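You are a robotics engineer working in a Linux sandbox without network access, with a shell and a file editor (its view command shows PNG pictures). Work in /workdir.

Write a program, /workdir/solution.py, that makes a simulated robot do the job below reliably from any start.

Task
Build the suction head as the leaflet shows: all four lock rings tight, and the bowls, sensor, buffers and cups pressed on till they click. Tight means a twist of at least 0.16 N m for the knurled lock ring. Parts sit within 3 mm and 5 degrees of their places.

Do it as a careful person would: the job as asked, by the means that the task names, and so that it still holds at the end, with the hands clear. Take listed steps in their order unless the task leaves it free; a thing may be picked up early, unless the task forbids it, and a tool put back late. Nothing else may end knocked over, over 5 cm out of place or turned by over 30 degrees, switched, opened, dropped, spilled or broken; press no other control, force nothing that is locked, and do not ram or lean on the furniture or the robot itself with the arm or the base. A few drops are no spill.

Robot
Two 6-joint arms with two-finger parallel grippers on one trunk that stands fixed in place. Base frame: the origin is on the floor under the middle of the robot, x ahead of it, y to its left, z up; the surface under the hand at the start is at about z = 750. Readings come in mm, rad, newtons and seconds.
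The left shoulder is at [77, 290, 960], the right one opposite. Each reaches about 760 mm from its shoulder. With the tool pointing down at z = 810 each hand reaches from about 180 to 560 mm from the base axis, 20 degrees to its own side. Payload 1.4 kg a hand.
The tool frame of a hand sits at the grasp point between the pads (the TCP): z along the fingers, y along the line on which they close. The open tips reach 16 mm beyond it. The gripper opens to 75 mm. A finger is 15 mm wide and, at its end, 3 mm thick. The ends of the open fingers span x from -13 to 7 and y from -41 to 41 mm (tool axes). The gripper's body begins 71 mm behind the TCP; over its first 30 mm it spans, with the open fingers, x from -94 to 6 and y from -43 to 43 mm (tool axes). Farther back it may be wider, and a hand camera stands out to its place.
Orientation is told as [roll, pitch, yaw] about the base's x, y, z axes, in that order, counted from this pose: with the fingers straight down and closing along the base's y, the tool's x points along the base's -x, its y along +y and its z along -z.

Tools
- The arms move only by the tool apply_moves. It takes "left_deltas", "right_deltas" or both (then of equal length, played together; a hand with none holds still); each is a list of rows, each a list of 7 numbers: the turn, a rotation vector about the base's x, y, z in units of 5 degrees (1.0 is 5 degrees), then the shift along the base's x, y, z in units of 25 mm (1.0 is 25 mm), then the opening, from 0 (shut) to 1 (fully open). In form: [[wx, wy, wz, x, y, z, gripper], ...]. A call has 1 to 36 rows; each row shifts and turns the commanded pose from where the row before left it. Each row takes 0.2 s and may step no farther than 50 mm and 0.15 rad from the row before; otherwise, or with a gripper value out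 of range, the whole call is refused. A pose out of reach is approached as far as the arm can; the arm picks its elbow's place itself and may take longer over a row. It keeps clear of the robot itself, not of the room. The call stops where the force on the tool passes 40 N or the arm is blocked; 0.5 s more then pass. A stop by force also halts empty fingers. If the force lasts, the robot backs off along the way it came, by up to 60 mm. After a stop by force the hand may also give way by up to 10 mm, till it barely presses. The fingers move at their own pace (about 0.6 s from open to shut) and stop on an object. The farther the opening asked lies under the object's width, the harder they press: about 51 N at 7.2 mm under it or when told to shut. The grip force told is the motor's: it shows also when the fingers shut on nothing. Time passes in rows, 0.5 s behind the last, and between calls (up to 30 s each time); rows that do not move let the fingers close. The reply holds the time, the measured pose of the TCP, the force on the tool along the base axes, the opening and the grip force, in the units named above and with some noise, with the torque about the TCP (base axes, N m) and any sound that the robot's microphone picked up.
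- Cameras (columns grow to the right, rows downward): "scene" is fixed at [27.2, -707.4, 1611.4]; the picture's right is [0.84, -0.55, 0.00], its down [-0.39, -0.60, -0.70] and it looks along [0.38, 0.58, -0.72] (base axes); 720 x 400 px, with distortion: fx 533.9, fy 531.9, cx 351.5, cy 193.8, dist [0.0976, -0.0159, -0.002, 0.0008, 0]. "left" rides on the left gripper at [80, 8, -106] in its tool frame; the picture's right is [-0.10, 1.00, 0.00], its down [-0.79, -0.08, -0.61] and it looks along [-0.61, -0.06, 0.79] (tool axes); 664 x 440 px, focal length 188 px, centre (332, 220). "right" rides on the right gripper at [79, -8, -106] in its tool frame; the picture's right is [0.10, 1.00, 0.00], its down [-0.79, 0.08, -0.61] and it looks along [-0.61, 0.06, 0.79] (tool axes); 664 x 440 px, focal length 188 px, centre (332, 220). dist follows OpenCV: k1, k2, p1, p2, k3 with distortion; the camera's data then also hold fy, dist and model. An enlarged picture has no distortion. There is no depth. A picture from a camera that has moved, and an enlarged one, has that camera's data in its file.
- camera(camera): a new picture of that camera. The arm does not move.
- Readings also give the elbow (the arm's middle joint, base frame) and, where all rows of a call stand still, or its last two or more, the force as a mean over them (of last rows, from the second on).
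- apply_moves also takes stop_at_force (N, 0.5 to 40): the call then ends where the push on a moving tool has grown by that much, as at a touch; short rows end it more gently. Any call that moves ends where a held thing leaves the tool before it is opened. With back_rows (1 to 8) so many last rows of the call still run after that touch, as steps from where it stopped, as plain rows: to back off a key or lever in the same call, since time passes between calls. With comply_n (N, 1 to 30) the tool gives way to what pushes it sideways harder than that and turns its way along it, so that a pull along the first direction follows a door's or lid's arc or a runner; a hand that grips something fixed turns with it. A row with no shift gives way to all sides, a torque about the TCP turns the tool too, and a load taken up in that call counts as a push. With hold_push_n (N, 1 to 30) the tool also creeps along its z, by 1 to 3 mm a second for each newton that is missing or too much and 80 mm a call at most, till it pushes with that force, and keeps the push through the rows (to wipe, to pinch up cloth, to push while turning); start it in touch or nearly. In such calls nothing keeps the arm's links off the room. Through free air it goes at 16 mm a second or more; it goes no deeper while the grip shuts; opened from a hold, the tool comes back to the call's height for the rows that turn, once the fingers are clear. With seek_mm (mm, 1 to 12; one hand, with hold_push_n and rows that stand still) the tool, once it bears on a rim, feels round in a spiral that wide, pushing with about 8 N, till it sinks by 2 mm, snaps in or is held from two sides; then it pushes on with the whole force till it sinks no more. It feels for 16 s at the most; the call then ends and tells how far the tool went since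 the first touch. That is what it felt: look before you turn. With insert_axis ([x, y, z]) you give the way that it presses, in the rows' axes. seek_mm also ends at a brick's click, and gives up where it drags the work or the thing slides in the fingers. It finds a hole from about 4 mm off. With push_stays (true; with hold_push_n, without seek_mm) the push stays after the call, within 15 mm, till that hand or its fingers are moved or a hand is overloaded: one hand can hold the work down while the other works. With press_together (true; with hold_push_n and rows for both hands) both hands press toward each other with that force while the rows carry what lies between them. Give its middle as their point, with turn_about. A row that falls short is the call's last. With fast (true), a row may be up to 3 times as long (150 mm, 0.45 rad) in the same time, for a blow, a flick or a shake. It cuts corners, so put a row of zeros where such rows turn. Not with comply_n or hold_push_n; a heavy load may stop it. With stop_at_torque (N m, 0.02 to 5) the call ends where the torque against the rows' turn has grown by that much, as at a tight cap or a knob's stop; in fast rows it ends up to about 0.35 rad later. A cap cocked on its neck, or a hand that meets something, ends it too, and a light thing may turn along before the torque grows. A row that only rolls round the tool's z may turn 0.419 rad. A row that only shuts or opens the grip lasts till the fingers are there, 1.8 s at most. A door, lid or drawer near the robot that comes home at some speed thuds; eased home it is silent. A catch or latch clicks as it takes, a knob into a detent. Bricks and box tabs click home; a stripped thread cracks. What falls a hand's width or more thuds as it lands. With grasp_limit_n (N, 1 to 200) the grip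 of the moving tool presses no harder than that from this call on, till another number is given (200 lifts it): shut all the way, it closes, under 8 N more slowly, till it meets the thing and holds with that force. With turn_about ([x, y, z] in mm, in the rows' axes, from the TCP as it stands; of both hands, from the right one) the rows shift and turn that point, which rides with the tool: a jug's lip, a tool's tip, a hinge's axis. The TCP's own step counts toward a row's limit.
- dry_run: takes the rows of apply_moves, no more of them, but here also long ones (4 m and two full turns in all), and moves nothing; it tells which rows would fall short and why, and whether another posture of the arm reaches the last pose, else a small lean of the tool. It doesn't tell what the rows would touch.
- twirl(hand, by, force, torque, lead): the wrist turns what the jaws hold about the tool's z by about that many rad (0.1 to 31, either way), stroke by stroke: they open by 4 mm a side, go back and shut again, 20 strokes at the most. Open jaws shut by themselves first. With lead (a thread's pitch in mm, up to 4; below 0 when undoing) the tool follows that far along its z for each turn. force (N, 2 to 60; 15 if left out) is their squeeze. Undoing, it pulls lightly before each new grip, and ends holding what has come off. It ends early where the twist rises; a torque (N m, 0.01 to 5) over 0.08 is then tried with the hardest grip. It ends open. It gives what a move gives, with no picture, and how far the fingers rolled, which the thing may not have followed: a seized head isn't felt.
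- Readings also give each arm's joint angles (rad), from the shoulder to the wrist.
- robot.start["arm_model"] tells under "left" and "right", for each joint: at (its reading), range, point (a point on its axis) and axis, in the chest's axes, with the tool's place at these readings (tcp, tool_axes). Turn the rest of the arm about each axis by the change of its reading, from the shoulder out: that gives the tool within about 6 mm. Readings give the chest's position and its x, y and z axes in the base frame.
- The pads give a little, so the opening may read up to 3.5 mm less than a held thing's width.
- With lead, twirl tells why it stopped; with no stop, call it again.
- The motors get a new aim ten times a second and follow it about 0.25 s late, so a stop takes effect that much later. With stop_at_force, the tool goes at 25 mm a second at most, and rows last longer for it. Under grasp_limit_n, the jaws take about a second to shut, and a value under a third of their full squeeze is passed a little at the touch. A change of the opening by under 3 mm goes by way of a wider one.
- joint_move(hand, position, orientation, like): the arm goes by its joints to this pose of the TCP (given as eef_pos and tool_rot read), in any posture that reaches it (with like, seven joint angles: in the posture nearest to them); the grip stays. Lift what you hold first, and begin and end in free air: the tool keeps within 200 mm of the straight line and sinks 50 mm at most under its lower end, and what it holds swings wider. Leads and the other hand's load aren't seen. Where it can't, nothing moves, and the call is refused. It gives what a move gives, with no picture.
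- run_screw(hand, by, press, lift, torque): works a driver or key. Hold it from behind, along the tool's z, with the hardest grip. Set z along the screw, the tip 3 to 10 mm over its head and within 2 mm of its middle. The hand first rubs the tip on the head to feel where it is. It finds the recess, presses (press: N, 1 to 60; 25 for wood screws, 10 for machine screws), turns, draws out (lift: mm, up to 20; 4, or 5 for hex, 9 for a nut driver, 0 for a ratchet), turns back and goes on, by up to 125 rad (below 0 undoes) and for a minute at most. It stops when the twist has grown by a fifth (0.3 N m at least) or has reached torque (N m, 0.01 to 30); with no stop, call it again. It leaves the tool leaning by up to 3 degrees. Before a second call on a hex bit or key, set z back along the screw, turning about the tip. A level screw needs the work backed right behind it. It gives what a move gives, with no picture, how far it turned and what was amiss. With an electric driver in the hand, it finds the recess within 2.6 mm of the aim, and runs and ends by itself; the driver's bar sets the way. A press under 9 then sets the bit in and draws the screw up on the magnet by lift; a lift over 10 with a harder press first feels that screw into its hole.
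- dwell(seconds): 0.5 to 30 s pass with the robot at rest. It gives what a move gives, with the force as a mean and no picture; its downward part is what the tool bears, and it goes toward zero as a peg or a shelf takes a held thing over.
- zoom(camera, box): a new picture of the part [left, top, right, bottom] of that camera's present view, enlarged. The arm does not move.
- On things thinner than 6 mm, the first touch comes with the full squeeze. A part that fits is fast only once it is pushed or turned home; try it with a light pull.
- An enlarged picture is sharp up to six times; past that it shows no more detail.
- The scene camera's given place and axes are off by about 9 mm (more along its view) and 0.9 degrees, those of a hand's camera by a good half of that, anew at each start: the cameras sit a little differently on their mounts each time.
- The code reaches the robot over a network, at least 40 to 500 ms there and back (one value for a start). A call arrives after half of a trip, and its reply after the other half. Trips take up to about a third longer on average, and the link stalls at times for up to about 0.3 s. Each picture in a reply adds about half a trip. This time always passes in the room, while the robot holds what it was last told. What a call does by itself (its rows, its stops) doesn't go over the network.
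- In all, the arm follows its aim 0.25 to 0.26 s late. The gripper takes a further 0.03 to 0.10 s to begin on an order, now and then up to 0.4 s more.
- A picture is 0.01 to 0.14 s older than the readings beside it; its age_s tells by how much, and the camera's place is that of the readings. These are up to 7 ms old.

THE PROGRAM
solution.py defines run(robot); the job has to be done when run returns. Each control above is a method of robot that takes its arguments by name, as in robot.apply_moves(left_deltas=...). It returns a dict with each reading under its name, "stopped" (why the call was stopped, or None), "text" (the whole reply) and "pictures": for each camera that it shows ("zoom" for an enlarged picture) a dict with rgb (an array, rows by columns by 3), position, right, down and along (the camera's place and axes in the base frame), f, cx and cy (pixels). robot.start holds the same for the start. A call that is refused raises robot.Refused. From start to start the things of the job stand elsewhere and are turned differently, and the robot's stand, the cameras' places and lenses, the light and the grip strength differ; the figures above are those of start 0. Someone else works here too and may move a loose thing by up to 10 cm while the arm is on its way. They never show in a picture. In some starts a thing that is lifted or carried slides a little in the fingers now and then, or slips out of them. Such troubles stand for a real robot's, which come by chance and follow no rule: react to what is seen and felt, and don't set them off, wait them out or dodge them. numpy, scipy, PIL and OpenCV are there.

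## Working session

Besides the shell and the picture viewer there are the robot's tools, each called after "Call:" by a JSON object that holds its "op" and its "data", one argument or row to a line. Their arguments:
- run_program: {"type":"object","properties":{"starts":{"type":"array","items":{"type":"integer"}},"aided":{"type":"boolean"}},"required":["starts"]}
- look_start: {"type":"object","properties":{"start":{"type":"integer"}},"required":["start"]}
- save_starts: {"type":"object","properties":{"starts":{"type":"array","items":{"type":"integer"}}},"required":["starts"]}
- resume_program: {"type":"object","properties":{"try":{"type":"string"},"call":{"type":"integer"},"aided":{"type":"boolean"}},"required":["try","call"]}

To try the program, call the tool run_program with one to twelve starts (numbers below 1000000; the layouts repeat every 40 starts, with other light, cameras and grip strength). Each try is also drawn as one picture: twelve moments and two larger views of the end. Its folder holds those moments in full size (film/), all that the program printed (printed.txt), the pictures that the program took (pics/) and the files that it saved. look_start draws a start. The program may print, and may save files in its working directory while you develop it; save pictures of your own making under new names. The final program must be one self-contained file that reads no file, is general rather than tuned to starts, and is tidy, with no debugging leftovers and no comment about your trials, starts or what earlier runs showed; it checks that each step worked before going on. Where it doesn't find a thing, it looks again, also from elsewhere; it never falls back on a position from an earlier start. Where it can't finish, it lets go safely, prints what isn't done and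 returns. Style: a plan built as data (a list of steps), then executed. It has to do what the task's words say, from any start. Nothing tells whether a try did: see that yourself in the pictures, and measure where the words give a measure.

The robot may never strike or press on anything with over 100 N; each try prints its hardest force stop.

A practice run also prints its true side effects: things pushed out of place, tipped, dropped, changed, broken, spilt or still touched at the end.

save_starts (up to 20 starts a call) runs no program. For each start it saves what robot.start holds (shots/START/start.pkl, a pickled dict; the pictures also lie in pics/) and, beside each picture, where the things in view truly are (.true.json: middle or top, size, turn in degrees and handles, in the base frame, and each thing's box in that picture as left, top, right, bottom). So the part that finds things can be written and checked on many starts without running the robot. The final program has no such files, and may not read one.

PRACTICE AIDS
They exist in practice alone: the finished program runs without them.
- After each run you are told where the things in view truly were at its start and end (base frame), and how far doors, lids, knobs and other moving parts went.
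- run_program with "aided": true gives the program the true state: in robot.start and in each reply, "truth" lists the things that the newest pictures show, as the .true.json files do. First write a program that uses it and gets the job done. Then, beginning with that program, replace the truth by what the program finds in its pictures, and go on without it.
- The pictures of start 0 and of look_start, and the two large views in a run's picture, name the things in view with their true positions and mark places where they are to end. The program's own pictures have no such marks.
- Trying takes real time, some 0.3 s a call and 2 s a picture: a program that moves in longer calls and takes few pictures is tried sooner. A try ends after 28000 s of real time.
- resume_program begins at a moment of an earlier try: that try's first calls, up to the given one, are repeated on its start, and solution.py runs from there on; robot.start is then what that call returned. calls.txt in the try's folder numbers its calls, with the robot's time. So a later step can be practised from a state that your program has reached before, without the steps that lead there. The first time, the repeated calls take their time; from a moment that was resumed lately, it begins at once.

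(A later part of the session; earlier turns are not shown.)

Call:
{"op": "run_program", "data": {
  "starts": [33,34,35,37]
}}

```text
start 33: the program ran to its end; ended at 1793 s after 1198 calls; force stops 0; side effects: none; picture: runs/032_start33/film.png
truly, at the start (base frame, mm): coil spring middle [518.0, 76.0, 775.0], turned -96.0 degrees; coil spring middle [426.0, 48.0, 775.0], turned -170.0 degrees; coil spring middle [354.0, 206.0, 775.0], turned -77.0 degrees; coil spring middle [507.0, 216.0, 775.0], turned -134.0 degrees; air filter middle [434.0, -103.0, 774.0], turned 121.0 degrees; air filter middle [410.0, 265.0, 774.0], turned 162.0 degrees; knurled lock ring middle [556.0, 316.0, 760.0], turned 2.0 degrees; suction cup middle [372.0, 18.0, 780.0], turned 173.0 degrees; knurled lock ring middle [379.0, 164.0, 769.0], turned 166.0 degrees; suction cup middle [370.0, -212.0, 780.0], turned 107.0 degrees; knurled lock ring middle [502.0, 318.0, 760.0], turned -60.0 degrees; suction cup middle [376.0, -428.0, 780.0], turned 135.0 degrees; knurled lock ring middle [550.0, 212.0, 769.0], turned 161.0 degrees; suction cup middle [662.0, -468.0, 765.0], turned 112.0 degrees; filter bowl middle [683.0, -349.0, 766.0], turned -93.0 degrees; buffer peg middle [492.0, -354.0, 790.0], turned -136.0 degrees
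truly, at the end (base frame, mm): coil spring middle [583.0, 0.0, 807.0], turned -66.0 degrees; coil spring middle [582.0, -190.0, 807.0], turned 160.0 degrees; coil spring middle [507.0, -189.0, 807.0], turned -123.0 degrees; air filter middle [575.0, -65.0, 813.0], turned 142.0 degrees; air filter middle [574.0, -126.0, 813.0], turned 120.0 degrees; knurled lock ring middle [507.0, -190.0, 828.0], turned -46.0 degrees; knurled lock ring middle [583.0, 0.0, 828.0], turned 135.0 degrees; suction cup middle [583.0, -190.0, 855.0], turned 100.0 degrees; knurled lock ring middle [583.0, -190.0, 828.0], turned 79.0 degrees; suction cup middle [507.0, -190.0, 855.0], turned 138.0 degrees; filter bowl middle [575.0, -126.0, 813.0], turned -150.0 degrees; buffer peg middle [511.0, -141.0, 808.0], turned -121.0 degrees; filter bowl middle [575.0, -64.0, 813.0], turned -110.0 degrees; buffer peg middle [511.0, -49.0, 808.0], turned -180.0 degrees; sheet sensor middle [511.0, -95.0, 810.0], turned 99.0 degrees
wall 3027 cpu 114 done, troubles 2, not in 1, slid 0, MB 286

start 34: the program ran to its end; ended at 1790 s after 1089 calls; force stops 0; side effects: none; picture: runs/032_start34/film.png
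truly, at the start (base frame, mm): coil spring middle [323.0, 234.0, 757.0], turned 90.0 degrees; coil spring middle [436.0, 74.0, 775.0], turned 39.0 degrees; coil spring middle [426.0, 155.0, 775.0], turned 66.0 degrees; coil spring middle [539.0, 77.0, 775.0], turned -36.0 degrees; air filter middle [412.0, 349.0, 762.0], turned -162.0 degrees; air filter middle [328.0, -36.0, 759.0], turned -90.0 degrees; knurled lock ring middle [541.0, 287.0, 769.0], turned 172.0 degrees; suction cup middle [408.0, -378.0, 780.0], turned -86.0 degrees; knurled lock ring middle [452.0, -24.0, 769.0], turned -45.0 degrees; suction cup middle [357.0, -148.0, 780.0], turned 7.0 degrees; knurled lock ring middle [360.0, 82.0, 769.0], turned 92.0 degrees; suction cup middle [495.0, -439.0, 780.0], turned 58.0 degrees; knurled lock ring middle [549.0, 235.0, 769.0], turned 179.0 degrees; suction cup middle [560.0, -262.0, 780.0], turned -143.0 degrees; filter bowl middle [410.0, -189.0, 780.0], turned -3.0 degrees; buffer peg middle [406.0, 229.0, 790.0], turned -68.0 degrees
truly, at the end (base frame, mm): coil spring middle [508.0, -190.0, 807.0], turned -128.0 degrees; coil spring middle [582.0, -191.0, 807.0], turned 6.0 degrees; coil spring middle [508.0, 0.0, 807.0], turned 41.0 degrees; coil spring middle [584.0, 0.0, 807.0], turned -22.0 degrees; air filter middle [575.0, -65.0, 813.0], turned 146.0 degrees; air filter middle [575.0, -127.0, 813.0], turned 117.0 degrees; knurled lock ring middle [507.0, -190.0, 828.0], turned 165.0 degrees; suction cup middle [583.0, -191.0, 855.0], turned -57.0 degrees; knurled lock ring middle [584.0, -1.0, 828.0], turned -31.0 degrees; suction cup middle [507.0, -190.0, 855.0], turned -8.0 degrees; knurled lock ring middle [583.0, -191.0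, 828.0], turned -12.0 degrees; suction cup middle [508.0, 0.0, 855.0], turned 110.0 degrees; knurled lock ring middle [508.0, 0.0, 828.0], turned 65.0 degrees; suction cup middle [584.0, -1.0, 855.0], turned -157.0 degrees; filter bowl middle [576.0, -65.0, 813.0], turned 20.0 degrees; buffer peg middle [511.0, -141.0, 808.0], turned -134.0 degrees
wall 2992 cpu 83 done, troubles 0, not in 1, slid 0, MB 282

start 35: the program ran to its end; ended at 1594 s after 1070 calls; force stops 0; side effects: none; picture: runs/032_start35/film.png
truly, at the start (base frame, mm): coil spring middle [446.0, 235.0, 775.0], turned -106.0 degrees; coil spring middle [323.0, 188.0, 775.0], turned -116.0 degrees; coil spring middle [393.0, -109.0, 775.0], turned -80.0 degrees; coil spring middle [379.0, 274.0, 763.0], turned -71.0 degrees; air filter middle [494.0, 280.0, 762.0], turned 94.0 degrees; air filter middle [279.0, 201.0, 762.0], turned 25.0 degrees; knurled lock ring middle [356.0, 13.0, 769.0], turned 160.0 degrees; suction cup middle [498.0, -408.0, 780.0], turned 78.0 degrees; knurled lock ring middle [285.0, 18.0, 760.0], turned -29.0 degrees; suction cup middle [421.0, -454.0, 780.0], turned -44.0 degrees; knurled lock ring middle [277.0, -54.0, 757.0], turned -154.0 degrees; suction cup middle [277.0, -415.0, 765.0], turned 80.0 degrees; knurled lock ring middle [402.0, -59.0, 769.0], turned 46.0 degrees; suction cup middle [549.0, -509.0, 780.0], turned -122.0 degrees; filter bowl middle [382.0, -202.0, 780.0], turned 78.0 degrees; buffer peg middle [471.0, 202.0, 790.0], turned 93.0 degrees
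truly, at the end (base frame, mm): coil spring middle [456.0, -240.0, 807.0], turned 120.0 degrees; coil spring middle [533.0, -50.0, 807.0], turned -73.0 degrees; coil spring middle [533.0, -240.0, 807.0], turned -130.0 degrees; air filter middle [525.0, -114.0, 813.0], turned 117.0 degrees; air filter middle [525.0, -176.0, 813.0], turned -20.0 degrees; knurled lock ring middle [533.0, -50.0, 828.0], turned 137.0 degrees; suction cup middle [533.0, -50.0, 855.0], turned 116.0 degrees; knurled lock ring middle [457.0, -240.0, 828.0], turned -65.0 degrees; suction cup middle [533.0, -240.0, 855.0], turned -14.0 degrees; suction cup middle [457.0, -240.0, 855.0], turned -38.0 degrees; knurled lock ring middle [533.0, -240.0, 828.0], turned 46.0 degrees; suction cup middle [457.0, -50.0, 855.0], turned -62.0 degrees; filter bowl middle [525.0, -114.0, 813.0], turned 56.0 degrees; buffer peg middle [461.0, -191.0, 808.0], turned 57.0 degrees; filter bowl middle [525.0, -176.0, 813.0], turned 64.0 degrees; buffer peg middle [461.0, -99.0, 808.0], turned -87.0 degrees
wall 2731 cpu 95 done, troubles 2, not in 6, slid 1, MB 289

start 37: the program ran to its end; ended at 1368 s after 882 calls; force stops 0; side effects: none; picture: runs/032_start37/film.png
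truly, at the start (base frame, mm): coil spring middle [435.0, 253.0, 775.0], turned 85.0 degrees; coil spring middle [444.0, 155.0, 775.0], turned -9.0 degrees; coil spring middle [382.0, 216.0, 775.0], turned 65.0 degrees; coil spring middle [290.0, 428.0, 763.0], turned -130.0 degrees; air filter middle [229.0, 137.0, 762.0], turned -109.0 degrees; air filter middle [288.0, 149.0, 774.0], turned -103.0 degrees; knurled lock ring middle [305.0, 314.0, 769.0], turned -86.0 degrees; suction cup middle [250.0, -160.0, 780.0], turned -150.0 degrees; knurled lock ring middle [232.0, -30.0, 760.0], turned -82.0 degrees; suction cup middle [328.0, -81.0, 780.0], turned -106.0 degrees; knurled lock ring middle [343.0, 212.0, 769.0], turned -68.0 degrees; suction cup middle [439.0, -392.0, 780.0], turned 17.0 degrees; knurled lock ring middle [232.0, 260.0, 757.0], turned -55.0 degrees; suction cup middle [485.0, -280.0, 780.0], turned 0.0 degrees; filter bowl middle [500.0, -212.0, 780.0], turned -16.0 degrees; buffer peg middle [328.0, 28.0, 790.0], turned -117.0 degrees
truly, at the end (base frame, mm): coil spring middle [482.0, -90.0, 807.0], turned 25.0 degrees; coil spring middle [407.0, 101.0, 807.0], turned 164.0 degrees; coil spring middle [483.0, 101.0, 807.0], turned 49.0 degrees; coil spring middle [407.0, -90.0, 807.0], turned 104.0 degrees; air filter middle [475.0, -26.0, 813.0], turned 99.0 degrees; air filter middle [475.0, 36.0, 813.0], turned -96.0 degrees; knurled lock ring middle [483.0, -90.0, 828.0], turned 169.0 degrees; suction cup middle [407.0, 100.0, 855.0], turned -180.0 degrees; knurled lock ring middle [407.0, 100.0, 828.0], turned 127.0 degrees; suction cup middle [483.0, 100.0, 855.0], turned -91.0 degrees; knurled lock ring middle [483.0,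 100.0, 828.0], turned -83.0 degrees; suction cup middle [407.0, -90.0, 855.0], turned 62.0 degrees; knurled lock ring middle [407.0, -90.0, 828.0], turned 141.0 degrees; suction cup middle [483.0, -90.0, 855.0], turned 22.0 degrees; filter bowl middle [475.0, 36.0, 813.0], turned 7.0 degrees; buffer peg middle [411.0, 51.0, 808.0], turned -146.0 degrees
wall 2434 cpu 64 done, troubles 0, not in 0, slid 0, MB 275
```

```bash
cd /workdir; ls runs | tail -6; for s in 33 34 35 37; do echo == $s; grep -c '^done' runs/032_start$s/dev.txt; grep -n -B0 "^look\|^slip on\|^press on\|^tighten\|NOT IN\|SLID\|slant\|SHORT\|Traceback\|parts seen" runs/032_start$s/dev.txt | cut -c1-170; done; cd dev; python pc.py 032
```

```text
030_start39
031_start34
032_start33
032_start34
032_start35
032_start37
== 33
24
29:done: look over the bench: 19 parts seen
--
87:slip on the spring at (-38.0, 95.0): the spring is gone from its place
--
132:  slant none
--
164:  slant 18 41
--
369:slip on the ring at (-38.0, -95.0): the arm was stopped in row 13 (left hand): the held thing left the tool; the commanded pose is now the measured one
--
553:  NOT IN 0
--
592:  slant 18 57
--
694:  slant 18 48
--
727:  slant 18 50
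--
757:  slant 18 45
== 34
24
32:done: look over the bench: 19 parts seen
--
119:  slant none
--
228:  slant 18 60
--
412:  NOT IN 0
--
432:  slant 18 80
--
450:  slant 18 52
--
545:  slant 18 96
--
720:  slant 18 63
== 35
24
29:done: look over the bench: 19 parts seen
--
59:slip on the spring at (38.0, -95.0): the spring is gone from its place
--
84:  slipped 0.85 [24.  0.] 0.5 SLID
--
95:  NOT IN 0
--
121:  NOT IN 0
--
138:  NOT IN 1.8
--
152:  NOT IN -1.8
--
169:  NOT IN 3.6
--
181:  NOT IN -3.6
182:slip on the spring at (38.0, -95.0): the spring does not go into its place
--
398:  slant 18 93
--
446:  slant 18 81
--
521:  slant none
--
621:  slant 18 56
--
787:  slant 18 77
== 37
24
26:done: look over the bench: 19 parts seen
--
231:  slant none
--
277:  slant 18 89
--
350:  slant 18 91
--
491:  slant 18 65
--
568:  slant 18 71
85 [ 0.3    2.     3.4    5.06   6.64  15.208]
0 1 27 retry 2 notin 0 trouble []
1 2 15 retry 2 notin 1 trouble []
2 3 14 retry 1 notin 0 trouble []
3 4 14 retry 1 notin 0 trouble ['pring is gone from its place', ' row 13 (left hand): the hel', 'pring is gone from its place']
4 5 5 retry 0 notin 1 trouble []
5 6 4 retry 0 notin 0 trouble []
6 8 2 retry 0 notin 0 trouble []
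8 30 4 retry 0 notin 1 trouble ['g does not go into its place']
032_start33 ring [  5. 307.   8.] [0. 0. 1.] 20.0 2.0 False 1 0 
032_start33 bowl [ 139. -255.    4.] [ 1.   -0.03  0.01] 120.0 14.3 False 1 0 
032_start33 cup [ 118. -374.    3.] [0.95 0.21 0.25] 120.0 2.6 False 2 0 
032_start34 spring [-224.  330.   -6.] [-1.    0.01 -0.01] -80.0 6.7 False 1 0 
032_start34 spring [-95. 259.   6.] [-1.    0.01 -0.  ] -40.0 16.3 True 1 0 
032_start34 filter [-217.   59.   -4.] [-1.    0.   -0.01] -90.0 5.1 False 1 0 
032_start34 filter [-170.  112.    8.] [0.7  0.71 0.  ] 50.0 5.0 True 1 0 
032_start35 spring [-157.  265.    7.] [ 0.21 -0.98  0.  ] -50.0 8.0 True 1 6 the spring does not go into its place
032_start35 spring [-116.  420.    1.] [0. 0. 1.] 50.0 6.4 True 1 0 
032_start35 filter [-217.  346.   -0.] [0. 0. 1.] 20.0 5.2 True 1 0 
032_start37 ring [-213.  -35.   -2.] [-0.34  0.07  0.94] -20.0 5.7 True 1 0 
032_start37 ring [-214.  256.   -5.] [0. 0. 1.] -10.0 15.0 True 1 0 
```

```bash
cd /workdir; diff -r src_028 src | head -330
```

```text
diff -r src_028/c_xshape.py src/c_xshape.py
14c14
<         self.colour, self.lying, self.bare = colour, lying * DEG, bare
---
>         self.colour, self.grey, self.lying, self.bare = colour, colour in ("pale", "cool"), lying * DEG, bare
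97c97
<             if self.colour in ("pale", "cool"):
---
>             if self.grey:
diff -r src_028/e_search.py src/e_search.py
29c29,34
<         return Solid.rod(self.pose[:3, 3], self.axis, self.shape.radius, self.shape.length)
---
>         return self.berth(0)
> 
>     def berth(self, spare):
>         """The room that a hand leaves it: this much more if it stands on its stub, for a touch would topple it."""
>         spare *= self.kind in ("sensor", "buffer") and self.axis[2] > 0.9 and not self.fitted
>         return Solid.rod(self.pose[:3, 3], self.axis, self.shape.radius + spare, self.shape.length + spare)
117,118c122
<                     grey = shape.colour in ("pale", "cool") and not eager
<                     doubt = max(0.15 * (len(seen) < 2), (0.03 + 0.1 * grey) * (tilt > 0))
---
>                     doubt = max(0.15 * (len(seen) < 2), (0.03 + 0.1 * (shape.grey and not eager)) * (tilt > 0))
diff -r src_028/f_arm.py src/f_arm.py
54c54
<         return bool(self.held) and abs(self.width - GRIPS[self.held.kind][0] + 1.5) < 4
---
>         return bool(self.held) and abs(self.width - width_in(self.hold, self.held) + 1.5) < 4
62,63c62,64
<     def ease(self, joints):
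<         """How far the joints are from their limits and from a straight elbow; below 0 out of reach."""
---
>     def ease(self, joints, bend=0.47):
>         """How far the joints are from their limits, and the elbow from this least bend; below 0 out of reach.
>         The straighter the elbow, the greater the force that the joints' friction is read as."""
65c66
<         return np.nan_to_num(np.minimum(room - 0.04, joints[..., 2] - self.chain.straight - 0.25), nan=-1)
---
>         return np.nan_to_num(np.minimum(room - 0.04, joints[..., 2] - self.chain.straight - bend), nan=-1)
224c225
<         able = self.ease(path) > min(self.ease(self.reading), -0.1) - 0.03
---
>         able = self.ease(path, 0.4) > min(self.ease(self.reading, 0.4), -0.1) - 0.03
diff -r src_028/g_bench.py src/g_bench.py
18,19c18,19
<     def solids(self, without=None):
<         return fixture_solids() + [self.leaflet] + [part.solid for part in self.parts if part is not without]
---
>     def solids(self, without=None, spare=8.0):
>         return fixture_solids() + [self.leaflet] + [part.berth(spare) for part in self.parts if part is not without]
190c190
<         if score < SURE + 0.15 * (tilt > 0.01 and not self.eager):
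---
>         if score < SURE + (tilt > 0.01 and not self.eager) * (0.05 + 0.1 * shape.grey):
diff -r src_028/h_grasp.py src/h_grasp.py
5a6
> DETOUR = 3.5  # the cost of putting a part down and taking it anew
17c18,19
<     """All the ways to hold a part, and what each of them costs."""
---
>     """All the ways to hold a part, and what each of them costs.  One that lies
>     where no finger fits beside it may still be taken by its two ends."""
20a23,24
>     ways += [(SHAPES[kind].placed(pad, side * Y), 1.5 + 0.8 * (order > 0))
>              for side in (-1, 1) for order, pad in enumerate(PADS) if kind != "cup"]
23a28,36
> def by_its_ends(holds):
>     return np.abs(holds[..., 1, 2]) > 0.7
> 
> 
> def width_in(holds, part):
>     """How far a part keeps the fingers apart in each of these holds."""
>     return np.where(by_its_ends(holds), part.shape.length, GRIPS[part.kind][0])
> 
> 
26c39,40
<     With a slack of 1, the margins that a plan keeps are used up.  Poses that have failed cost more."""
---
>     With a slack of 1, the margins that a plan keeps are used up.  Poses cost more
>     that lie flat, that leave the camera no view of the fingertips, or that have failed."""
30,31c44,46
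<     ease = np.minimum(arm.ease(low), arm.ease(high))
<     able = (ease > 0.03 - 0.08 * slack) & (tools[..., 2, 2] < -0.25 + 0.1 * slack)
---
>     ease, least = (np.minimum(arm.ease(low, bend), arm.ease(high, bend)) for bend in (0.27, 0.36))
>     able = (least > 0.03 - 0.08 * slack) & (tools[..., 2, 2] < -0.25 + 0.1 * slack)
>     pads, eyes = (tools[..., :3, :3] @ point + tools[..., :3, 3] for point in (PADS[0], arm.calibration.mount[:3, 3]))
33c48
<         near = [solid for solid in solids if solid.distance(tools[able][:1, :3, 3])[0] < 330]
---
>         near = [solid for solid in solids if solid.distance(pads[able][:1])[0] < 330]
37a53,54
>         sights = np.linspace(pads[able], eyes[able], 14, axis=1)[:, 3:10]
>         unseen = ramp(clearance(near, sights, np.zeros(7), 6.0), 6, 0) if picking else 0
39,40c56,57
<                                + 0.2 * np.abs(low[able][:, 5]), np.inf)
<     eyes = tools[..., :3, :3] @ arm.calibration.mount[:3, 3] + tools[..., :3, 3]
---
>                                + 0.2 * np.abs(low[able][:, 5]) + 3 * unseen, np.inf)
>     costs += 2 * ramp(tools[..., 2, 2], -0.55, -0.2)
58,62c75,83
<         self.pose, self.rise, self.opening = pose, rise, GRIPS[part.kind][0] + 2 * room
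<         tools = spun(pose, 24) @ inverse(holds_of(part.kind)[0])[:, None]
<         costs = np.array([posture_costs(arm, tools, rise, self.opening, bench.solids(part), slack, picking)
<                           for arm in bench.arms])
<         self.costs, self.tools = costs.min(2), tools[np.arange(len(tools)), costs.argmin(2)]
---
>         holds, solids = holds_of(part.kind)[0], bench.solids(part, 8 - 6 * slack)
>         self.pose, self.openings = pose, width_in(holds, part) + 2 * room
>         tools = spun(pose, 24) @ inverse(holds)[:, None]
>         costs = np.zeros((len(bench.arms), *tools.shape[:2]))
>         for opening in np.unique(self.openings):
>             these = self.openings == opening
>             costs[:, these] = [posture_costs(arm, tools[these], rise, opening, solids, slack, picking)
>                                for arm in bench.arms]
>         self.costs, self.tools = costs.min(2) + 9 * slack, tools[np.arange(len(tools)), costs.argmin(2)]
70a92
>     opening: float
81c103,104
<     return Move(totals.min(), bench.arms[arm], holds[hold], starts[first], starts[first].tools[arm, hold], end)
---
>     start = starts[first]
>     return Move(totals.min(), bench.arms[arm], holds[hold], start.openings[hold], start, start.tools[arm, hold], end)
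98,99c121,122
<     """The next carry that brings a part toward the goal: there at once, or by way of
<     a spot on the mat where it is stood up or, if it cannot be, laid down another way."""
---
>     """The next carry that brings a part toward the goal: there at once or, if that is awkward,
>     by way of a spot on the mat where it is stood up or laid down another way."""
105,130c128,129
<     if min(start.costs.min() for start in starts) == np.inf:
<         starts = [Stop(bench, part, pose, 40, 4.5, 1.0, True) for pose in poses]
<     direct = best_move(bench, part.kind, starts, goal)
<     if direct.cost < np.inf:
<         return direct
<     onward, routes = [(goal, 0)], []
<     for spot in free_spots(bench, part, goal.pose[:3, 3]):
<         stand = Stop(bench, part, pose_of(place=spot), room=5)
<         rest, first = (best_move(bench, part.kind, *ends) for ends in (([stand], goal), (starts, stand)))
<         onward.append((stand, rest.cost + 5))
<         routes += [(first.cost + rest.cost, first)] if first.cost + rest.cost < np.inf else []
<         if len(routes) >= 4:
<             break
<     for spot in [] if routes else free_spots(bench, part, part.middle)[:8]:
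<         axes = shape.lying_axes(8)
<         for centre, axis in zip(shape.resting(np.tile(spot, (8, 1, 1)), axes)[:, 0], axes):
<             bed = Stop(bench, part, shape.placed(centre, axis), room=5)
<             first = best_move(bench, part.kind, starts, bed)
<             rest = min(best_move(bench, part.kind, [bed], stop).cost + further for stop, further in onward)
<             routes += [(first.cost + rest, first)] if first.cost + rest < np.inf else []
<         if len(routes) >= 4:
<             break
<     if not routes:
<         raise Trouble(f"no way to grip the {part.kind}", part.middle)
<     return min(routes, key=lambda route: route[0])[1]
< 
---
>     if best_move(bench, part.kind, starts, goal).cost > 2 * DETOUR:
>         starts += [Stop(bench, part, pose, 40, 4.5, 1.0, True) for pose in poses]
131a131,155
>     def stands():
>         for spot in free_spots(bench, part, goal.pose[:3, 3]):
>             stand = Stop(bench, part, pose_of(place=spot), room=5)
>             onward.append((stand, best_move(bench, part.kind, [stand], goal).cost + DETOUR))
>             yield onward[-1]
> 
>     def beds():
>         for spot in free_spots(bench, part, part.middle)[:8]:
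>             axes = shape.lying_axes(8)
>             for centre, axis in zip(shape.resting(np.tile(spot, (8, 1, 1)), axes)[:, 0], axes):
>                 bed = Stop(bench, part, shape.placed(centre, axis), room=5)
>                 yield bed, DETOUR + min(best_move(bench, part.kind, [bed], stop).cost + rest for stop, rest in onward)
> 
>     best, onward = best_move(bench, part.kind, starts, goal), [(goal, 0)]
>     total = best.cost
>     for stops, enough in ((stands, 4), (beds, 12)) if min(start.costs.min() for start in starts) < np.inf else ():
>         for stop, rest in stops() if total > 2 * DETOUR else ():
>             move = best_move(bench, part.kind, starts, stop)
>             total, best = min((total, best), (move.cost + rest, move), key=lambda route: route[0])
>             enough -= move.cost + rest < np.inf
>             if not enough:
>                 break
>     if total == np.inf:
>         raise Trouble(f"no way to grip the {part.kind}", part.middle)
>     return best
diff -r src_028/i_hands.py src/i_hands.py
18c18
<         arm.opening, arm.intent = move.start.opening, move.tool
---
>         arm.opening, arm.intent = move.opening, move.tool
48c48,49
<     arm.held, arm.hold = part, pose_of(frame_along(unit(hold[:3, 2] * [1, 0, 1])), hold[:3, 3] * [1, 0, 1])
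---
>     axis = unit(hold[:3, 2] * (Y if by_its_ends(hold) else X + Z))
>     arm.held, arm.hold = part, part.shape.placed(carry(hold, part.shape.middle) * (X + Z), axis)
67c68
<         if (arm.ease(path).min() > min(arm.ease(arm.reading), 0) - 0.03
---
>         if (arm.ease(path, 0.36).min() > min(arm.ease(arm.reading, 0.36), 0) - 0.03
79a81,82
>     if by_its_ends(arm.hold):
>         return
100c103
<     costs = posture_costs(arm, poses @ inverse(arm.hold), rise, GRIPS[part.kind][0] + 8, bench.solids(part), 1.0)
---
>     costs = posture_costs(arm, poses @ inverse(arm.hold), rise, arm.width + 9, bench.solids(part), 1.0)
diff -r src_028/j_plan.py src/j_plan.py
39c39
<             bench.eager = margin > 100
---
>             bench.eager |= margin > 100
```

```bash
cd /workdir; ps aux --sort=-%cpu | head -5 | cut -c1-150; sed -n 52,215p runs/032_start35/dev.txt | cut -c1-190
```

```text
USER       PID %CPU %MEM    VSZ   RSS TTY      STAT START   TIME COMMAND
root      4166  0.6  0.0      0     0 ?        I    Dec22   5:31 [kdamond.0]
root         1  0.5  0.3  68000 15080 ?        S<Ll Dec22   5:53 /process_api --firecracker-init --addr 0.0.0.0:2024 --max-ws-buffer-size 32768 --bloc
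root      6880  0.0  0.0      0     0 ?        I    07:27   0:00 [kworker/1:2-virtio_vsock]
  height spring 0.76 [38.1  94.87  0.7 ]
done: slip on the spring at (38.0, 95.0): seen 0.7 mm from its seat
CHECKPOINT 2 83
STEP 2 slip on the spring at (38.0, -95.0) t 111.7
pick spring [-172.54  333.07   13.  ] [0. 0. 1.] right tilt 30 cost 3.0 direct
  confirm spring 0.0 [-172.54  333.07    0.  ] moved [0. 0. 0.]
  inspect spring 0.03 0.03 [ 0.01  1.   -0.01]
slip on the spring at (38.0, -95.0): the spring is gone from its place
TROUBLE 94
  patches 63 
  patches 28 [(-168, 261, 0.3), (-144, 261, 0.22), (-216, 189, 0.22), (-120, 405, 0.22), (-240, 189, 0.21), (-216, 357, 0.2), (-240, 381, 0.2), (-240, 333, 0.2), (-240, 213, 0.19), (-144, 40
  guess spring [-158.62  265.21    7.17] [ 0.26 -0.97 -0.  ] 0.72 3
  guess spring [-158.45  265.41    7.22] [ 0.27 -0.96 -0.01] 0.72 3
  guess ring [-23.37 407.    13.1 ] [ 0.01 -1.   -0.03] 0.43 2
  guess spring [-117.29  421.08    1.06] [ 0.01 -0.   -1.  ] 0.39 3
  guess filter [-252.37  457.57   -1.08] [-0.01  1.   -0.08] 0.39 1
  guess ring [-14.2  421.33   1.25] [0.97 0.24 0.1 ] 0.36 2
  guess filter [-16.16 415.54   2.92] [ 0.68  0.39 -0.62] 0.34 2
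  guess bowl [-252.26  463.21    8.81] [-0.16 -0.08 -0.98] 0.34 1
  guess ring [-209.86  200.72    2.25] [-0.95 -0.23 -0.22] 0.33 3
  guess ring [-209.83  200.81    2.25] [-0.95 -0.23 -0.22] 0.33 3
  guess filter [-17.48 418.64   2.86] [-0.51 -0.61  0.61] 0.32 2
  guess filter [-217.1   346.23   -1.79] [ 0.49  0.87 -0.02] 0.3 3
  found spring [-157.16  271.97   13.  ] [0. 0. 1.] False
  inspect spring 0.62 0.91 [-0.24  0.97  0.  ]
pick spring [-157.    265.22    7.29] [ 0.21 -0.98  0.  ] right tilt -50 cost 8.0 direct
  confirm spring 0.92 [-159.67  277.85    7.14] moved [ 0.07 -0.08 -0.09]
  land [0.76 0.2  1.98]
  confirm spring 0.56 [-160.02  277.82    6.94] moved [-0.35 -0.03 -0.2 ]
  at part [-1.04  0.76  0.11]
  slipped 0.71 [0. 0.] -0.5 
  hold 0.67 w 13.1 [-0.09 -0.01 -0.59 -0.11 -0.27 -0.  ]
  slipped 0.85 [24.  0.] 0.5 SLID
  hold 0.68 w 13.1 [-0.   -0.12 -0.41 -0.11  0.06  0.03]
  over [ 0.75  6.63 12.09] [ -2.64 -22.22]
  land [ 1.41  0.92 -0.26]
  land [-0.73 -0.1  -2.27]
  slipped 0.66 [0. 0.] -1.5 
  hold 0.61 w 13.0 [ 0.03 -0.22  0.13 -0.12  0.07 -0.  ]
  over [-0.79 -0.23 -1.7 ] [ 0.25 -0.12]
  lower [ 38.26 -96.62  48.91] [-0.2, -0.6, 2.7] False
  lower [ 38.99 -99.29  41.05] [0.6, -0.3, 2.8] False
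  lower [  39.33 -102.66   29.93] [-0.4, -0.8, 2.4] False
  NOT IN 0
  slipped 0.67 [0. 0.] -1.5 
  hold 0.6 w 13.0 [ 0.04 -0.18  0.1  -0.09  0.06  0.  ]
  over [ 3.43 -9.14  4.91] [-0.41  0.13]
  land [ 0.97 -1.59 -1.19]
  land [ 0.83 -0.98 -0.51]
  land [-1.24 -0.03 -2.23]
  land [0.9  0.6  0.73]
  slipped 0.67 [0. 0.] -1.5 
  hold 0.61 w 13.0 [ 0.03 -0.15  0.04 -0.14  0.08  0.  ]
  over [0.87 0.38 0.73] [ 0.14 -0.06]
  land [ 1.77  1.1  -0.41]
  land [-0.81  1.22 -0.05]
  land [-0.61 -0.99 -0.43]
  land [-3.13 -0.65 -3.43]
  slipped 0.66 [0. 0.] -1.5 
  hold 0.6 w 13.0 [ 0.04 -0.22  0.18 -0.1   0.07 -0.  ]
  over [-3.3  -0.65 -3.3 ] [0.38 0.06]
  land [ 0.06 -0.79  4.24]
  land [0.62 0.66 3.83]
  land [0.51 0.99 1.11]
  land [0.2 0.5 0. ]
  slipped 0.66 [0. 0.] -1.5 
  hold 0.61 w 13.0 [ 0.03 -0.18  0.08 -0.14  0.08  0.  ]
  over [ 0.21  0.59 -0.11] [-0.27 -0.05]
  lower [ 38.57 -91.96  57.09] [0.3, -1.2, 5.2] False
  NOT IN 0
  slipped 0.66 [0. 0.] -1.5 
  hold 0.62 w 13.0 [ 0.05 -0.19  0.14 -0.12  0.08  0.  ]
  over [0.14 0.27 9.49] [-0.09 -2.07]
  land [ 0.8  -2.93  2.92]
  land [ 0.84 -0.43 -0.3 ]
  land [-0.26  1.31 -0.47]
  land [1.71 0.37 0.07]
  slipped 0.66 [0. 0.] -1.5 
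  hold 0.61 w 13.0 [ 0.04 -0.19  0.13 -0.1   0.07 -0.  ]
  over [1.64 0.43 0.11] [-0.39 -0.1 ]
  land [-1.18  1.46 -0.32]
  land [ 0.18  0.51 -0.03]
  slipped 0.66 [0. 0.] -1.5 
  hold 0.6 w 13.0 [ 0.04 -0.18  0.12 -0.1   0.07  0.  ]
  over [ 0.13  0.58 -0.03] [-0.03  0.3 ]
  lower [ 38.58 -89.98  57.25] [1.2, -0.4, 5.8] False
  NOT IN 1.8
    LOOSE 1.0 1.0 [-0.3  -1.44  0.65 -0.07 -0.12 -0.29]
  slipped 0.66 [0. 0.] -1.5 
  hold 0.62 w 13.0 [ 0.03 -0.15  0.01 -0.1   0.06 -0.  ]
  over [0.1  5.22 6.21] [ 0.25 -1.29]
  land [1.11 0.28 4.14]
  land [-1.3  -2.21  0.88]
  land [-2.75 -1.15 -1.82]
  land [-0.4  -0.85 -0.14]
  slipped 0.70 [0. 0.] -1.5 
  hold 0.66 w 13.0 [ 0.04 -0.16  0.06 -0.08  0.06 -0.  ]
  over [-0.55 -0.2  -0.25] [-0.08  0.24]
  lower [ 37.52 -97.13  47.56] [-0.2, -0.7, 2.8] False
  lower [  39.01 -100.66   38.5 ] [-0.7, -1.9, 3.7] False
  NOT IN -1.8
  slipped 0.68 [0. 0.] -1.5 
  hold 0.66 w 13.0 [ 0.04 -0.16  0.09 -0.12  0.07 -0.  ]
  over [ -0.41 -11.03   1.35] [-0.41  0.52]
  land [ 0.35  0.25 -0.56]
    LOOSE 1.0 1.0 [-0.72  1.13  0.64  0.11 -0.14  0.22]
  slipped 0.66 [0. 0.] -1.5 
  hold 0.6 w 13.0 [ 0.05 -0.18  0.1  -0.11  0.07  0.  ]
  over [0.08 1.67 0.06] [-0.18 -0.1 ]
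  land [1.82 0.57 1.93]
  land [-0.79  1.44 -2.49]
  land [-1.86  2.43 -2.58]
  land [-0.07  0.33 -0.94]
  slipped 0.66 [0. 0.] -1.5 
  hold 0.61 w 13.0 [ 0.04 -0.13 -0.   -0.13  0.08 -0.  ]
  over [-0.09  0.6  -1.09] [0.05 0.3 ]
  lower [ 39.31 -86.83  51.68] [0.3, -0.5, 2.0] False
  NOT IN 3.6
  slipped 0.67 [0. 0.] -1.5 
  hold 0.6 w 13.0 [ 0.06 -0.21  0.17 -0.09  0.07 -0.  ]
  over [ 2.81 10.89  2.47] [ 0.38 -1.38]
  land [-0.68 -1.16 -2.88]
  land [-0.38 -0.93 -0.28]
  land [0.09 0.66 0.19]
  slipped 0.70 [0. 0.] -1.5 
  hold 0.67 w 13.0 [ 0.04 -0.13 -0.02 -0.11  0.07  0.  ]
  over [0.05 0.87 0.12] [0.16 0.17]
  lower [ 36.02 -97.16  47.24] [0.1, -0.2, 2.4] False
  lower [ 36.62 -99.73  38.54] [0.4, -1.2, 3.3] False
  NOT IN -3.6
slip on the spring at (38.0, -95.0): the spring does not go into its place
TROUBLE 192
  slipped 0.73 [0. 0.] -1.5 
  hold 0.7 w 13.0 [ 0.04 -0.31  0.26 -0.12  0.08 -0.  ]
  over [-0.41  0.17 22.76] [ 0.26 -0.15]
  land [-0.45  0.44 -0.24]
  slipped 0.73 [0. 0.] 0.0 
  hold 0.73 w 13.0 [ 0.   -0.12 -0.29 -0.34  0.15 -0.  ]
  over [-0.56  0.5  -0.81] [-0.22  0.07]
  lower [ -95.61 -147.21  -30.45] [1.3, 0.6, 2.7] False
  lower [ -95.67 -146.98  -30.55] [0.5, 0.1, 3.9] False
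  inspect spring 0.93 0.93 [-0.  0.  1.]
pick spring [-116.17  419.74    0.74] [0. 0. 1.] right tilt 50 cost 6.4 direct
  confirm spring 0.91 [-115.58  419.62  -12.25] moved [ 0.59 -0.11  0.01]
  land [0.48 0.61 2.96]
  confirm spring 0.51 [-115.16  419.3   -12.2 ] moved [ 0.42 -0.32  0.04]
  at part [ 0.81 -0.22 -0.45]
  slipped 0.84 [0. 0.] -0.5 
  hold 0.84 w 12.8 [-0.09 -0.03  0.69  0.06  0.18  0.  ]
  slipped 0.86 [0. 0.] -0.5 
  hold 0.85 w 12.8 [-0.18 -0.07  0.79 -0.02  0.21  0.  ]
  over [-0.48 -0.28 10.26] [0.13 0.21]
  land [-1.16 -1.01 -2.06]
  land [1.22 0.86 0.69]
  land [ 2.09  0.4  -1.97]
  land [ 0.59 -0.57  0.11]
  slipped 0.85 [0. 0.] -0.5 
  hold 0.85 w 12.8 [ 0.08 -0.06  0.81 -0.05  0.01  0.  ]
  over [ 0.74 -0.66  0.58] [-0.05 -0.06]
  land [ 0.41 -1.56  2.27]
  land [-1.28  0.27  2.89]
  land [0.54 1.28 0.87]
  land [-1.21  0.23 -0.58]
  slipped 0.84 [0. 0.] -0.5 
```

```bash
cd /workdir; cat dev/fits.py; ls runs/032_start35/fits | sed -n 8,50p | tr '\n' ' '
```

```text
"""fits.py run pattern [first] [count]: tile fit pictures"""
import sys,glob,cv2,numpy as np,re
F=[f for d in sys.argv[1].split(',') for f in sorted(glob.glob(f'/workdir/runs/{d}/fits/*.jpg')) if re.search(sys.argv[2],f.split('/')[-1])]
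a=int(sys.argv[3]) if len(sys.argv)>3 else 0;n=int(sys.argv[4]) if len(sys.argv)>4 else 6
print(len(F));I=[cv2.imread(f) for f in F[a:][:n]];c=2 if n<=4 else 3 if n<=9 else 4
while len(I)%c: I.append(I[0]*0)
im=np.vstack([np.hstack(I[i:i+c]) for i in range(0,len(I),c)]);k=min(1,1500/im.shape[1])
cv2.imwrite('/workdir/tmp/a.png',cv2.resize(im,None,fx=k,fy=k,interpolation=cv2.INTER_AREA))
0091_inspect_spring.jpg 0094_inspect_spring.jpg 0110_inspect_spring.jpg 0113_inspect_spring.jpg 0118_confirm_spring.jpg 0122_confirm_spring.jpg 0126_hold_spring.jpg 0129_hold_spring.jpg 0132_hold_spring.jpg 0137_hold_spring.jpg 0142_hold_spring.jpg 0147_hold_spring.jpg 0152_hold_spring.jpg 0155_hold_spring.jpg 0160_hold_spring.jpg 0163_hold_spring.jpg 0166_hold_spring.jpg 0171_hold_spring.jpg 0175_hold_spring.jpg 0177_hold_spring.jpg 0182_hold_spring.jpg 0185_hold_spring.jpg 0189_hold_spring.jpg 0198_hold_spring.jpg 0200_hold_spring.jpg 0211_inspect_spring.jpg 0214_inspect_spring.jpg 0220_confirm_spring.jpg 0224_confirm_spring.jpg 0228_hold_spring.jpg 0231_hold_spring.jpg 0236_hold_spring.jpg 0241_hold_spring.jpg 0246_hold_spring.jpg 0258_height_spring.jpg 0263_confirm_spring.jpg 0267_confirm_spring.jpg 0272_confirm_spring.jpg 0276_hold_spring.jpg 0279_hold_spring.jpg 0281_hold_spring.jpg 0292_height_spring.jpg 0297_inspect_spring.jpg 
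```

```bash
cd /workdir/dev; python fits.py 032_start35 '01(22|26|29|32|37|98)_' 0 6
```

```text
6
```

View /workdir/tmp/a.png

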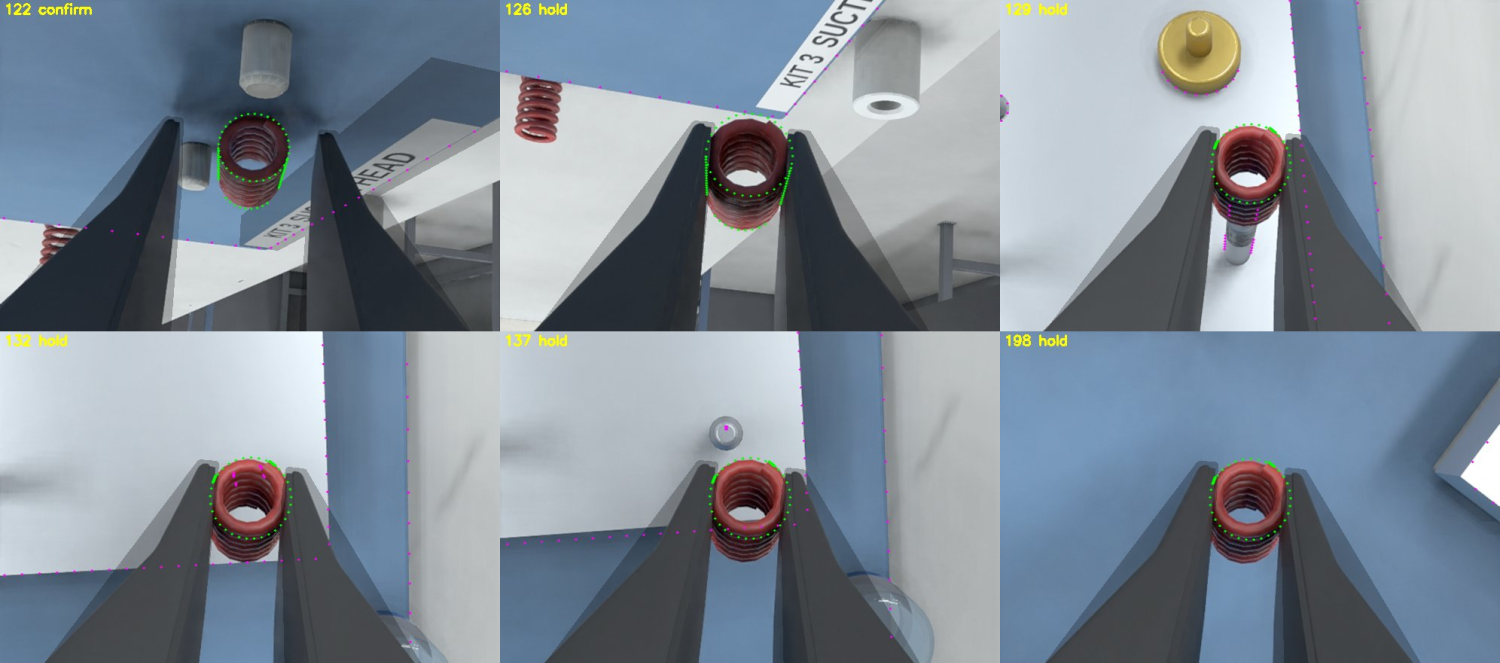

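```bash
cd /workdir/dev; cat > sl.py <<'E'
import glob,re,sys
for f in sorted(sum((glob.glob(f'/workdir/runs/{r}_*/dev.txt') for r in sys.argv[1:]),[])):
    L=open(f).read().splitlines();pick='';prev=''
    for i,l in enumerate(L):
        if l.startswith('pick'): pick=l;prev=''
        if 'SLID' in l:
            after=[]
            for m in L[i+1:]:
                if m.startswith(('done','slip on','press on','pick')): after.append(m[-42:]);break
                if 'NOT IN' in m: after.append('NI')
            print(f.split('/')[-2],re.sub(r'\[.*\]','',pick)[:52],'| prev',prev[10:28],'|',l.strip(),'|',*after)
        if l.startswith('  slipped'): prev=l
E
python sl.py 024 025 026 027 032; cat holdt.py
```

```text
024_start14 pick sensor  left tilt 30 cost 0.8 direct | prev  | slipped 0.75 [3. 0.] -0.5 SLID |  ] [0. 0. 1.] left tilt 30 cost 0.5 direct
024_start50 pick sensor  right tilt 30 cost 0.4 direct | prev 0.52 [0. 0.] 1.5  | slipped 0.71 [3. 0.] 0.0 SLID | ] [0. 0. 1.] right tilt 10 cost 0.1 direct
024_start53 pick sensor  right tilt 30 cost 0.5 direct | prev  | slipped 0.56 [-3.  0.] 1.5 SLID | ] [0. 0. 1.] right tilt 10 cost 0.5 direct
024_start53 pick sensor  right tilt 30 cost 0.5 direct | prev 0.56 [-3.  0.] 1.5 | slipped 0.55 [0. 0.] 3.5 SLID | ] [0. 0. 1.] right tilt 10 cost 0.5 direct
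024_start8 pick ring  right tilt 20 cost 1.4 direct | prev  | slipped 0.80 [0. 0.] -2.5 SLID | ] [0. 0. 1.] right tilt 10 cost 1.5 direct
025_start0 pick ring  right tilt 50 cost 5.7 direct | prev  | slipped 0.69 [0. 0.] -3.5 SLID | ] [0. 0. 1.] right tilt 20 cost 3.4 direct
025_start12 pick spring  left tilt 30 cost 5.2 direct | prev 0.84 [0. 0.] -1.0  | slipped 0.80 [-3.  0.] 0.0 SLID |  ] [0. 0. 1.] left tilt 20 cost 1.6 direct
025_start42 pick ring  right tilt 20 cost 1.4 direct | prev  | slipped 0.82 [0. 0.] -2.5 SLID | ] [0. 0. 1.] right tilt 40 cost 2.2 direct
025_start46 pick ring  right tilt 40 cost 2.6 direct | prev  | slipped 0.69 [0. 0.] -3.0 SLID | ] [0. 0. 1.] right tilt 10 cost 1.0 direct
025_start55 pick spring  right tilt -20 cost 5.1 direct | prev 0.58 [0. 0.] 0.5  | slipped 0.78 [-6.  0.] 1.5 SLID |  ] [0. 0. 1.] left tilt 10 cost 2.7 direct
025_start58 pick spring  right tilt 20 cost 2.6 direct | prev 0.77 [0. 0.] -1.5  | slipped 0.72 [0. 0.] -2.5 SLID |  -95.0): the spring is gone from its place
025_start58 pick ring  right tilt 40 cost 2.6 direct | prev  | slipped 0.76 [0. 0.] -4.0 SLID | 1] [0. 0. 1.] left tilt 20 cost 1.6 direct
025_start58 pick ring  right tilt 40 cost 4.6 direct | prev  | slipped 0.71 [0. 0.] -2.5 SLID | ] [0. 0. 1.] right tilt 10 cost 1.1 direct
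027_start0 pick filter  right tilt 20 cost 1.7 direct | prev 0.61 [0. 0.] -0.5  | slipped 0.58 [0. 0.] -2.5 SLID | ] [0. 0. 1.] right tilt 30 cost 4.2 direct
027_start2 pick sensor  right tilt 10 cost 0.0 direct | prev  | slipped 0.69 [0. 0.] 4.5 SLID | NI NI NI NI NI NI .0): the sensor does not go into its place
027_start43 pick ring  right tilt 40 cost 2.5 direct | prev 0.69 [0. 0.] -1.5  | slipped 0.74 [0. 0.] -2.0 SLID | ] [0. 0. 1.] right tilt 10 cost 1.0 direct
027_start45 pick filter  left tilt 10 cost 1.2 direct | prev 0.75 [0. 0.] -0.5  | slipped 0.55 [0. 0.] -2.5 SLID |  ] [0. 0. 1.] left tilt 30 cost 1.0 direct
027_start54 pick sensor  left tilt 30 cost 0.8 direct | prev  | slipped 0.75 [3. 0.] -1.0 SLID |  ] [0. 0. 1.] left tilt 30 cost 0.5 direct
027_start54 pick cup  right tilt 30 cost 0.4 direct | prev 0.68 [0. 0.] -1.5  | slipped 0.76 [0. 0.] -2.5 SLID | 0.04  0.27] right tilt -70 cost 2.6 direct
032_start35 pick spring  right tilt -50 cost 8.0 direct | prev 0.71 [0. 0.] -0.5  | slipped 0.85 [24.  0.] 0.5 SLID | NI NI NI NI NI NI .0): the spring does not go into its place
"""holdt.py run...: the in-hand search from displaced guesses"""
from rec import *
import sys,io,contextlib
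for d in sys.argv[1:]:
    F=fitlog(d);V={v.n:v for v in views(d,only={n for f in F if f[0] in('hold','confirm') for n in f[2]})};ref=None
    for tag,kind,ns,P in F:
        if tag!='hold': last=(ns[0],P); ref=None; k=0; continue
        v=V.pop(ns[0]);S=SHAPES[kind];tool=v.pose@inverse(v.mount);k+=1
        if k>2: continue
        if ref is None:
            h=inverse(V[last[0]].tool)@last[1];ref=pose_of(frame_along(unit(h[:3,2]*[1,0,1])),h[:3,3]*[1,0,1])
        v.uncover(0*v.hidden)
        for side in (-1,1): v.hide(np.maximum(finger_corners(v.width,side),[0,-100,-100]),3,v.mount)
        o=[]
        for dz,t in ((0,0),(3,0),(7,0),(0,12)):
            E=shifted(tool@S.placed(carry(ref,S.middle),turn(t*DEG*Y)@ref[:3,2]),dz*Z)
            with contextlib.redirect_stdout(io.StringIO()): Q=S.slipped(v,E,tool)
            q=inverse(tool)@Q;m=carry(Q,S.middle)-carry(tool@ref,S.middle)
            o.append('%.2f>%.2f (%4.1f %4.1f %3.0f)'%(Part(kind,E).score([v]),Part(kind,Q).score([v]),np.hypot(*m[:2]),m[2],np.cross(ref[:3,2],q[:3,2])[1]*57))
        print(v.n,kind[:4],'tilt %3.0f'%np.degrees(np.arccos(-ref[2,2])),' '.join(o))
```

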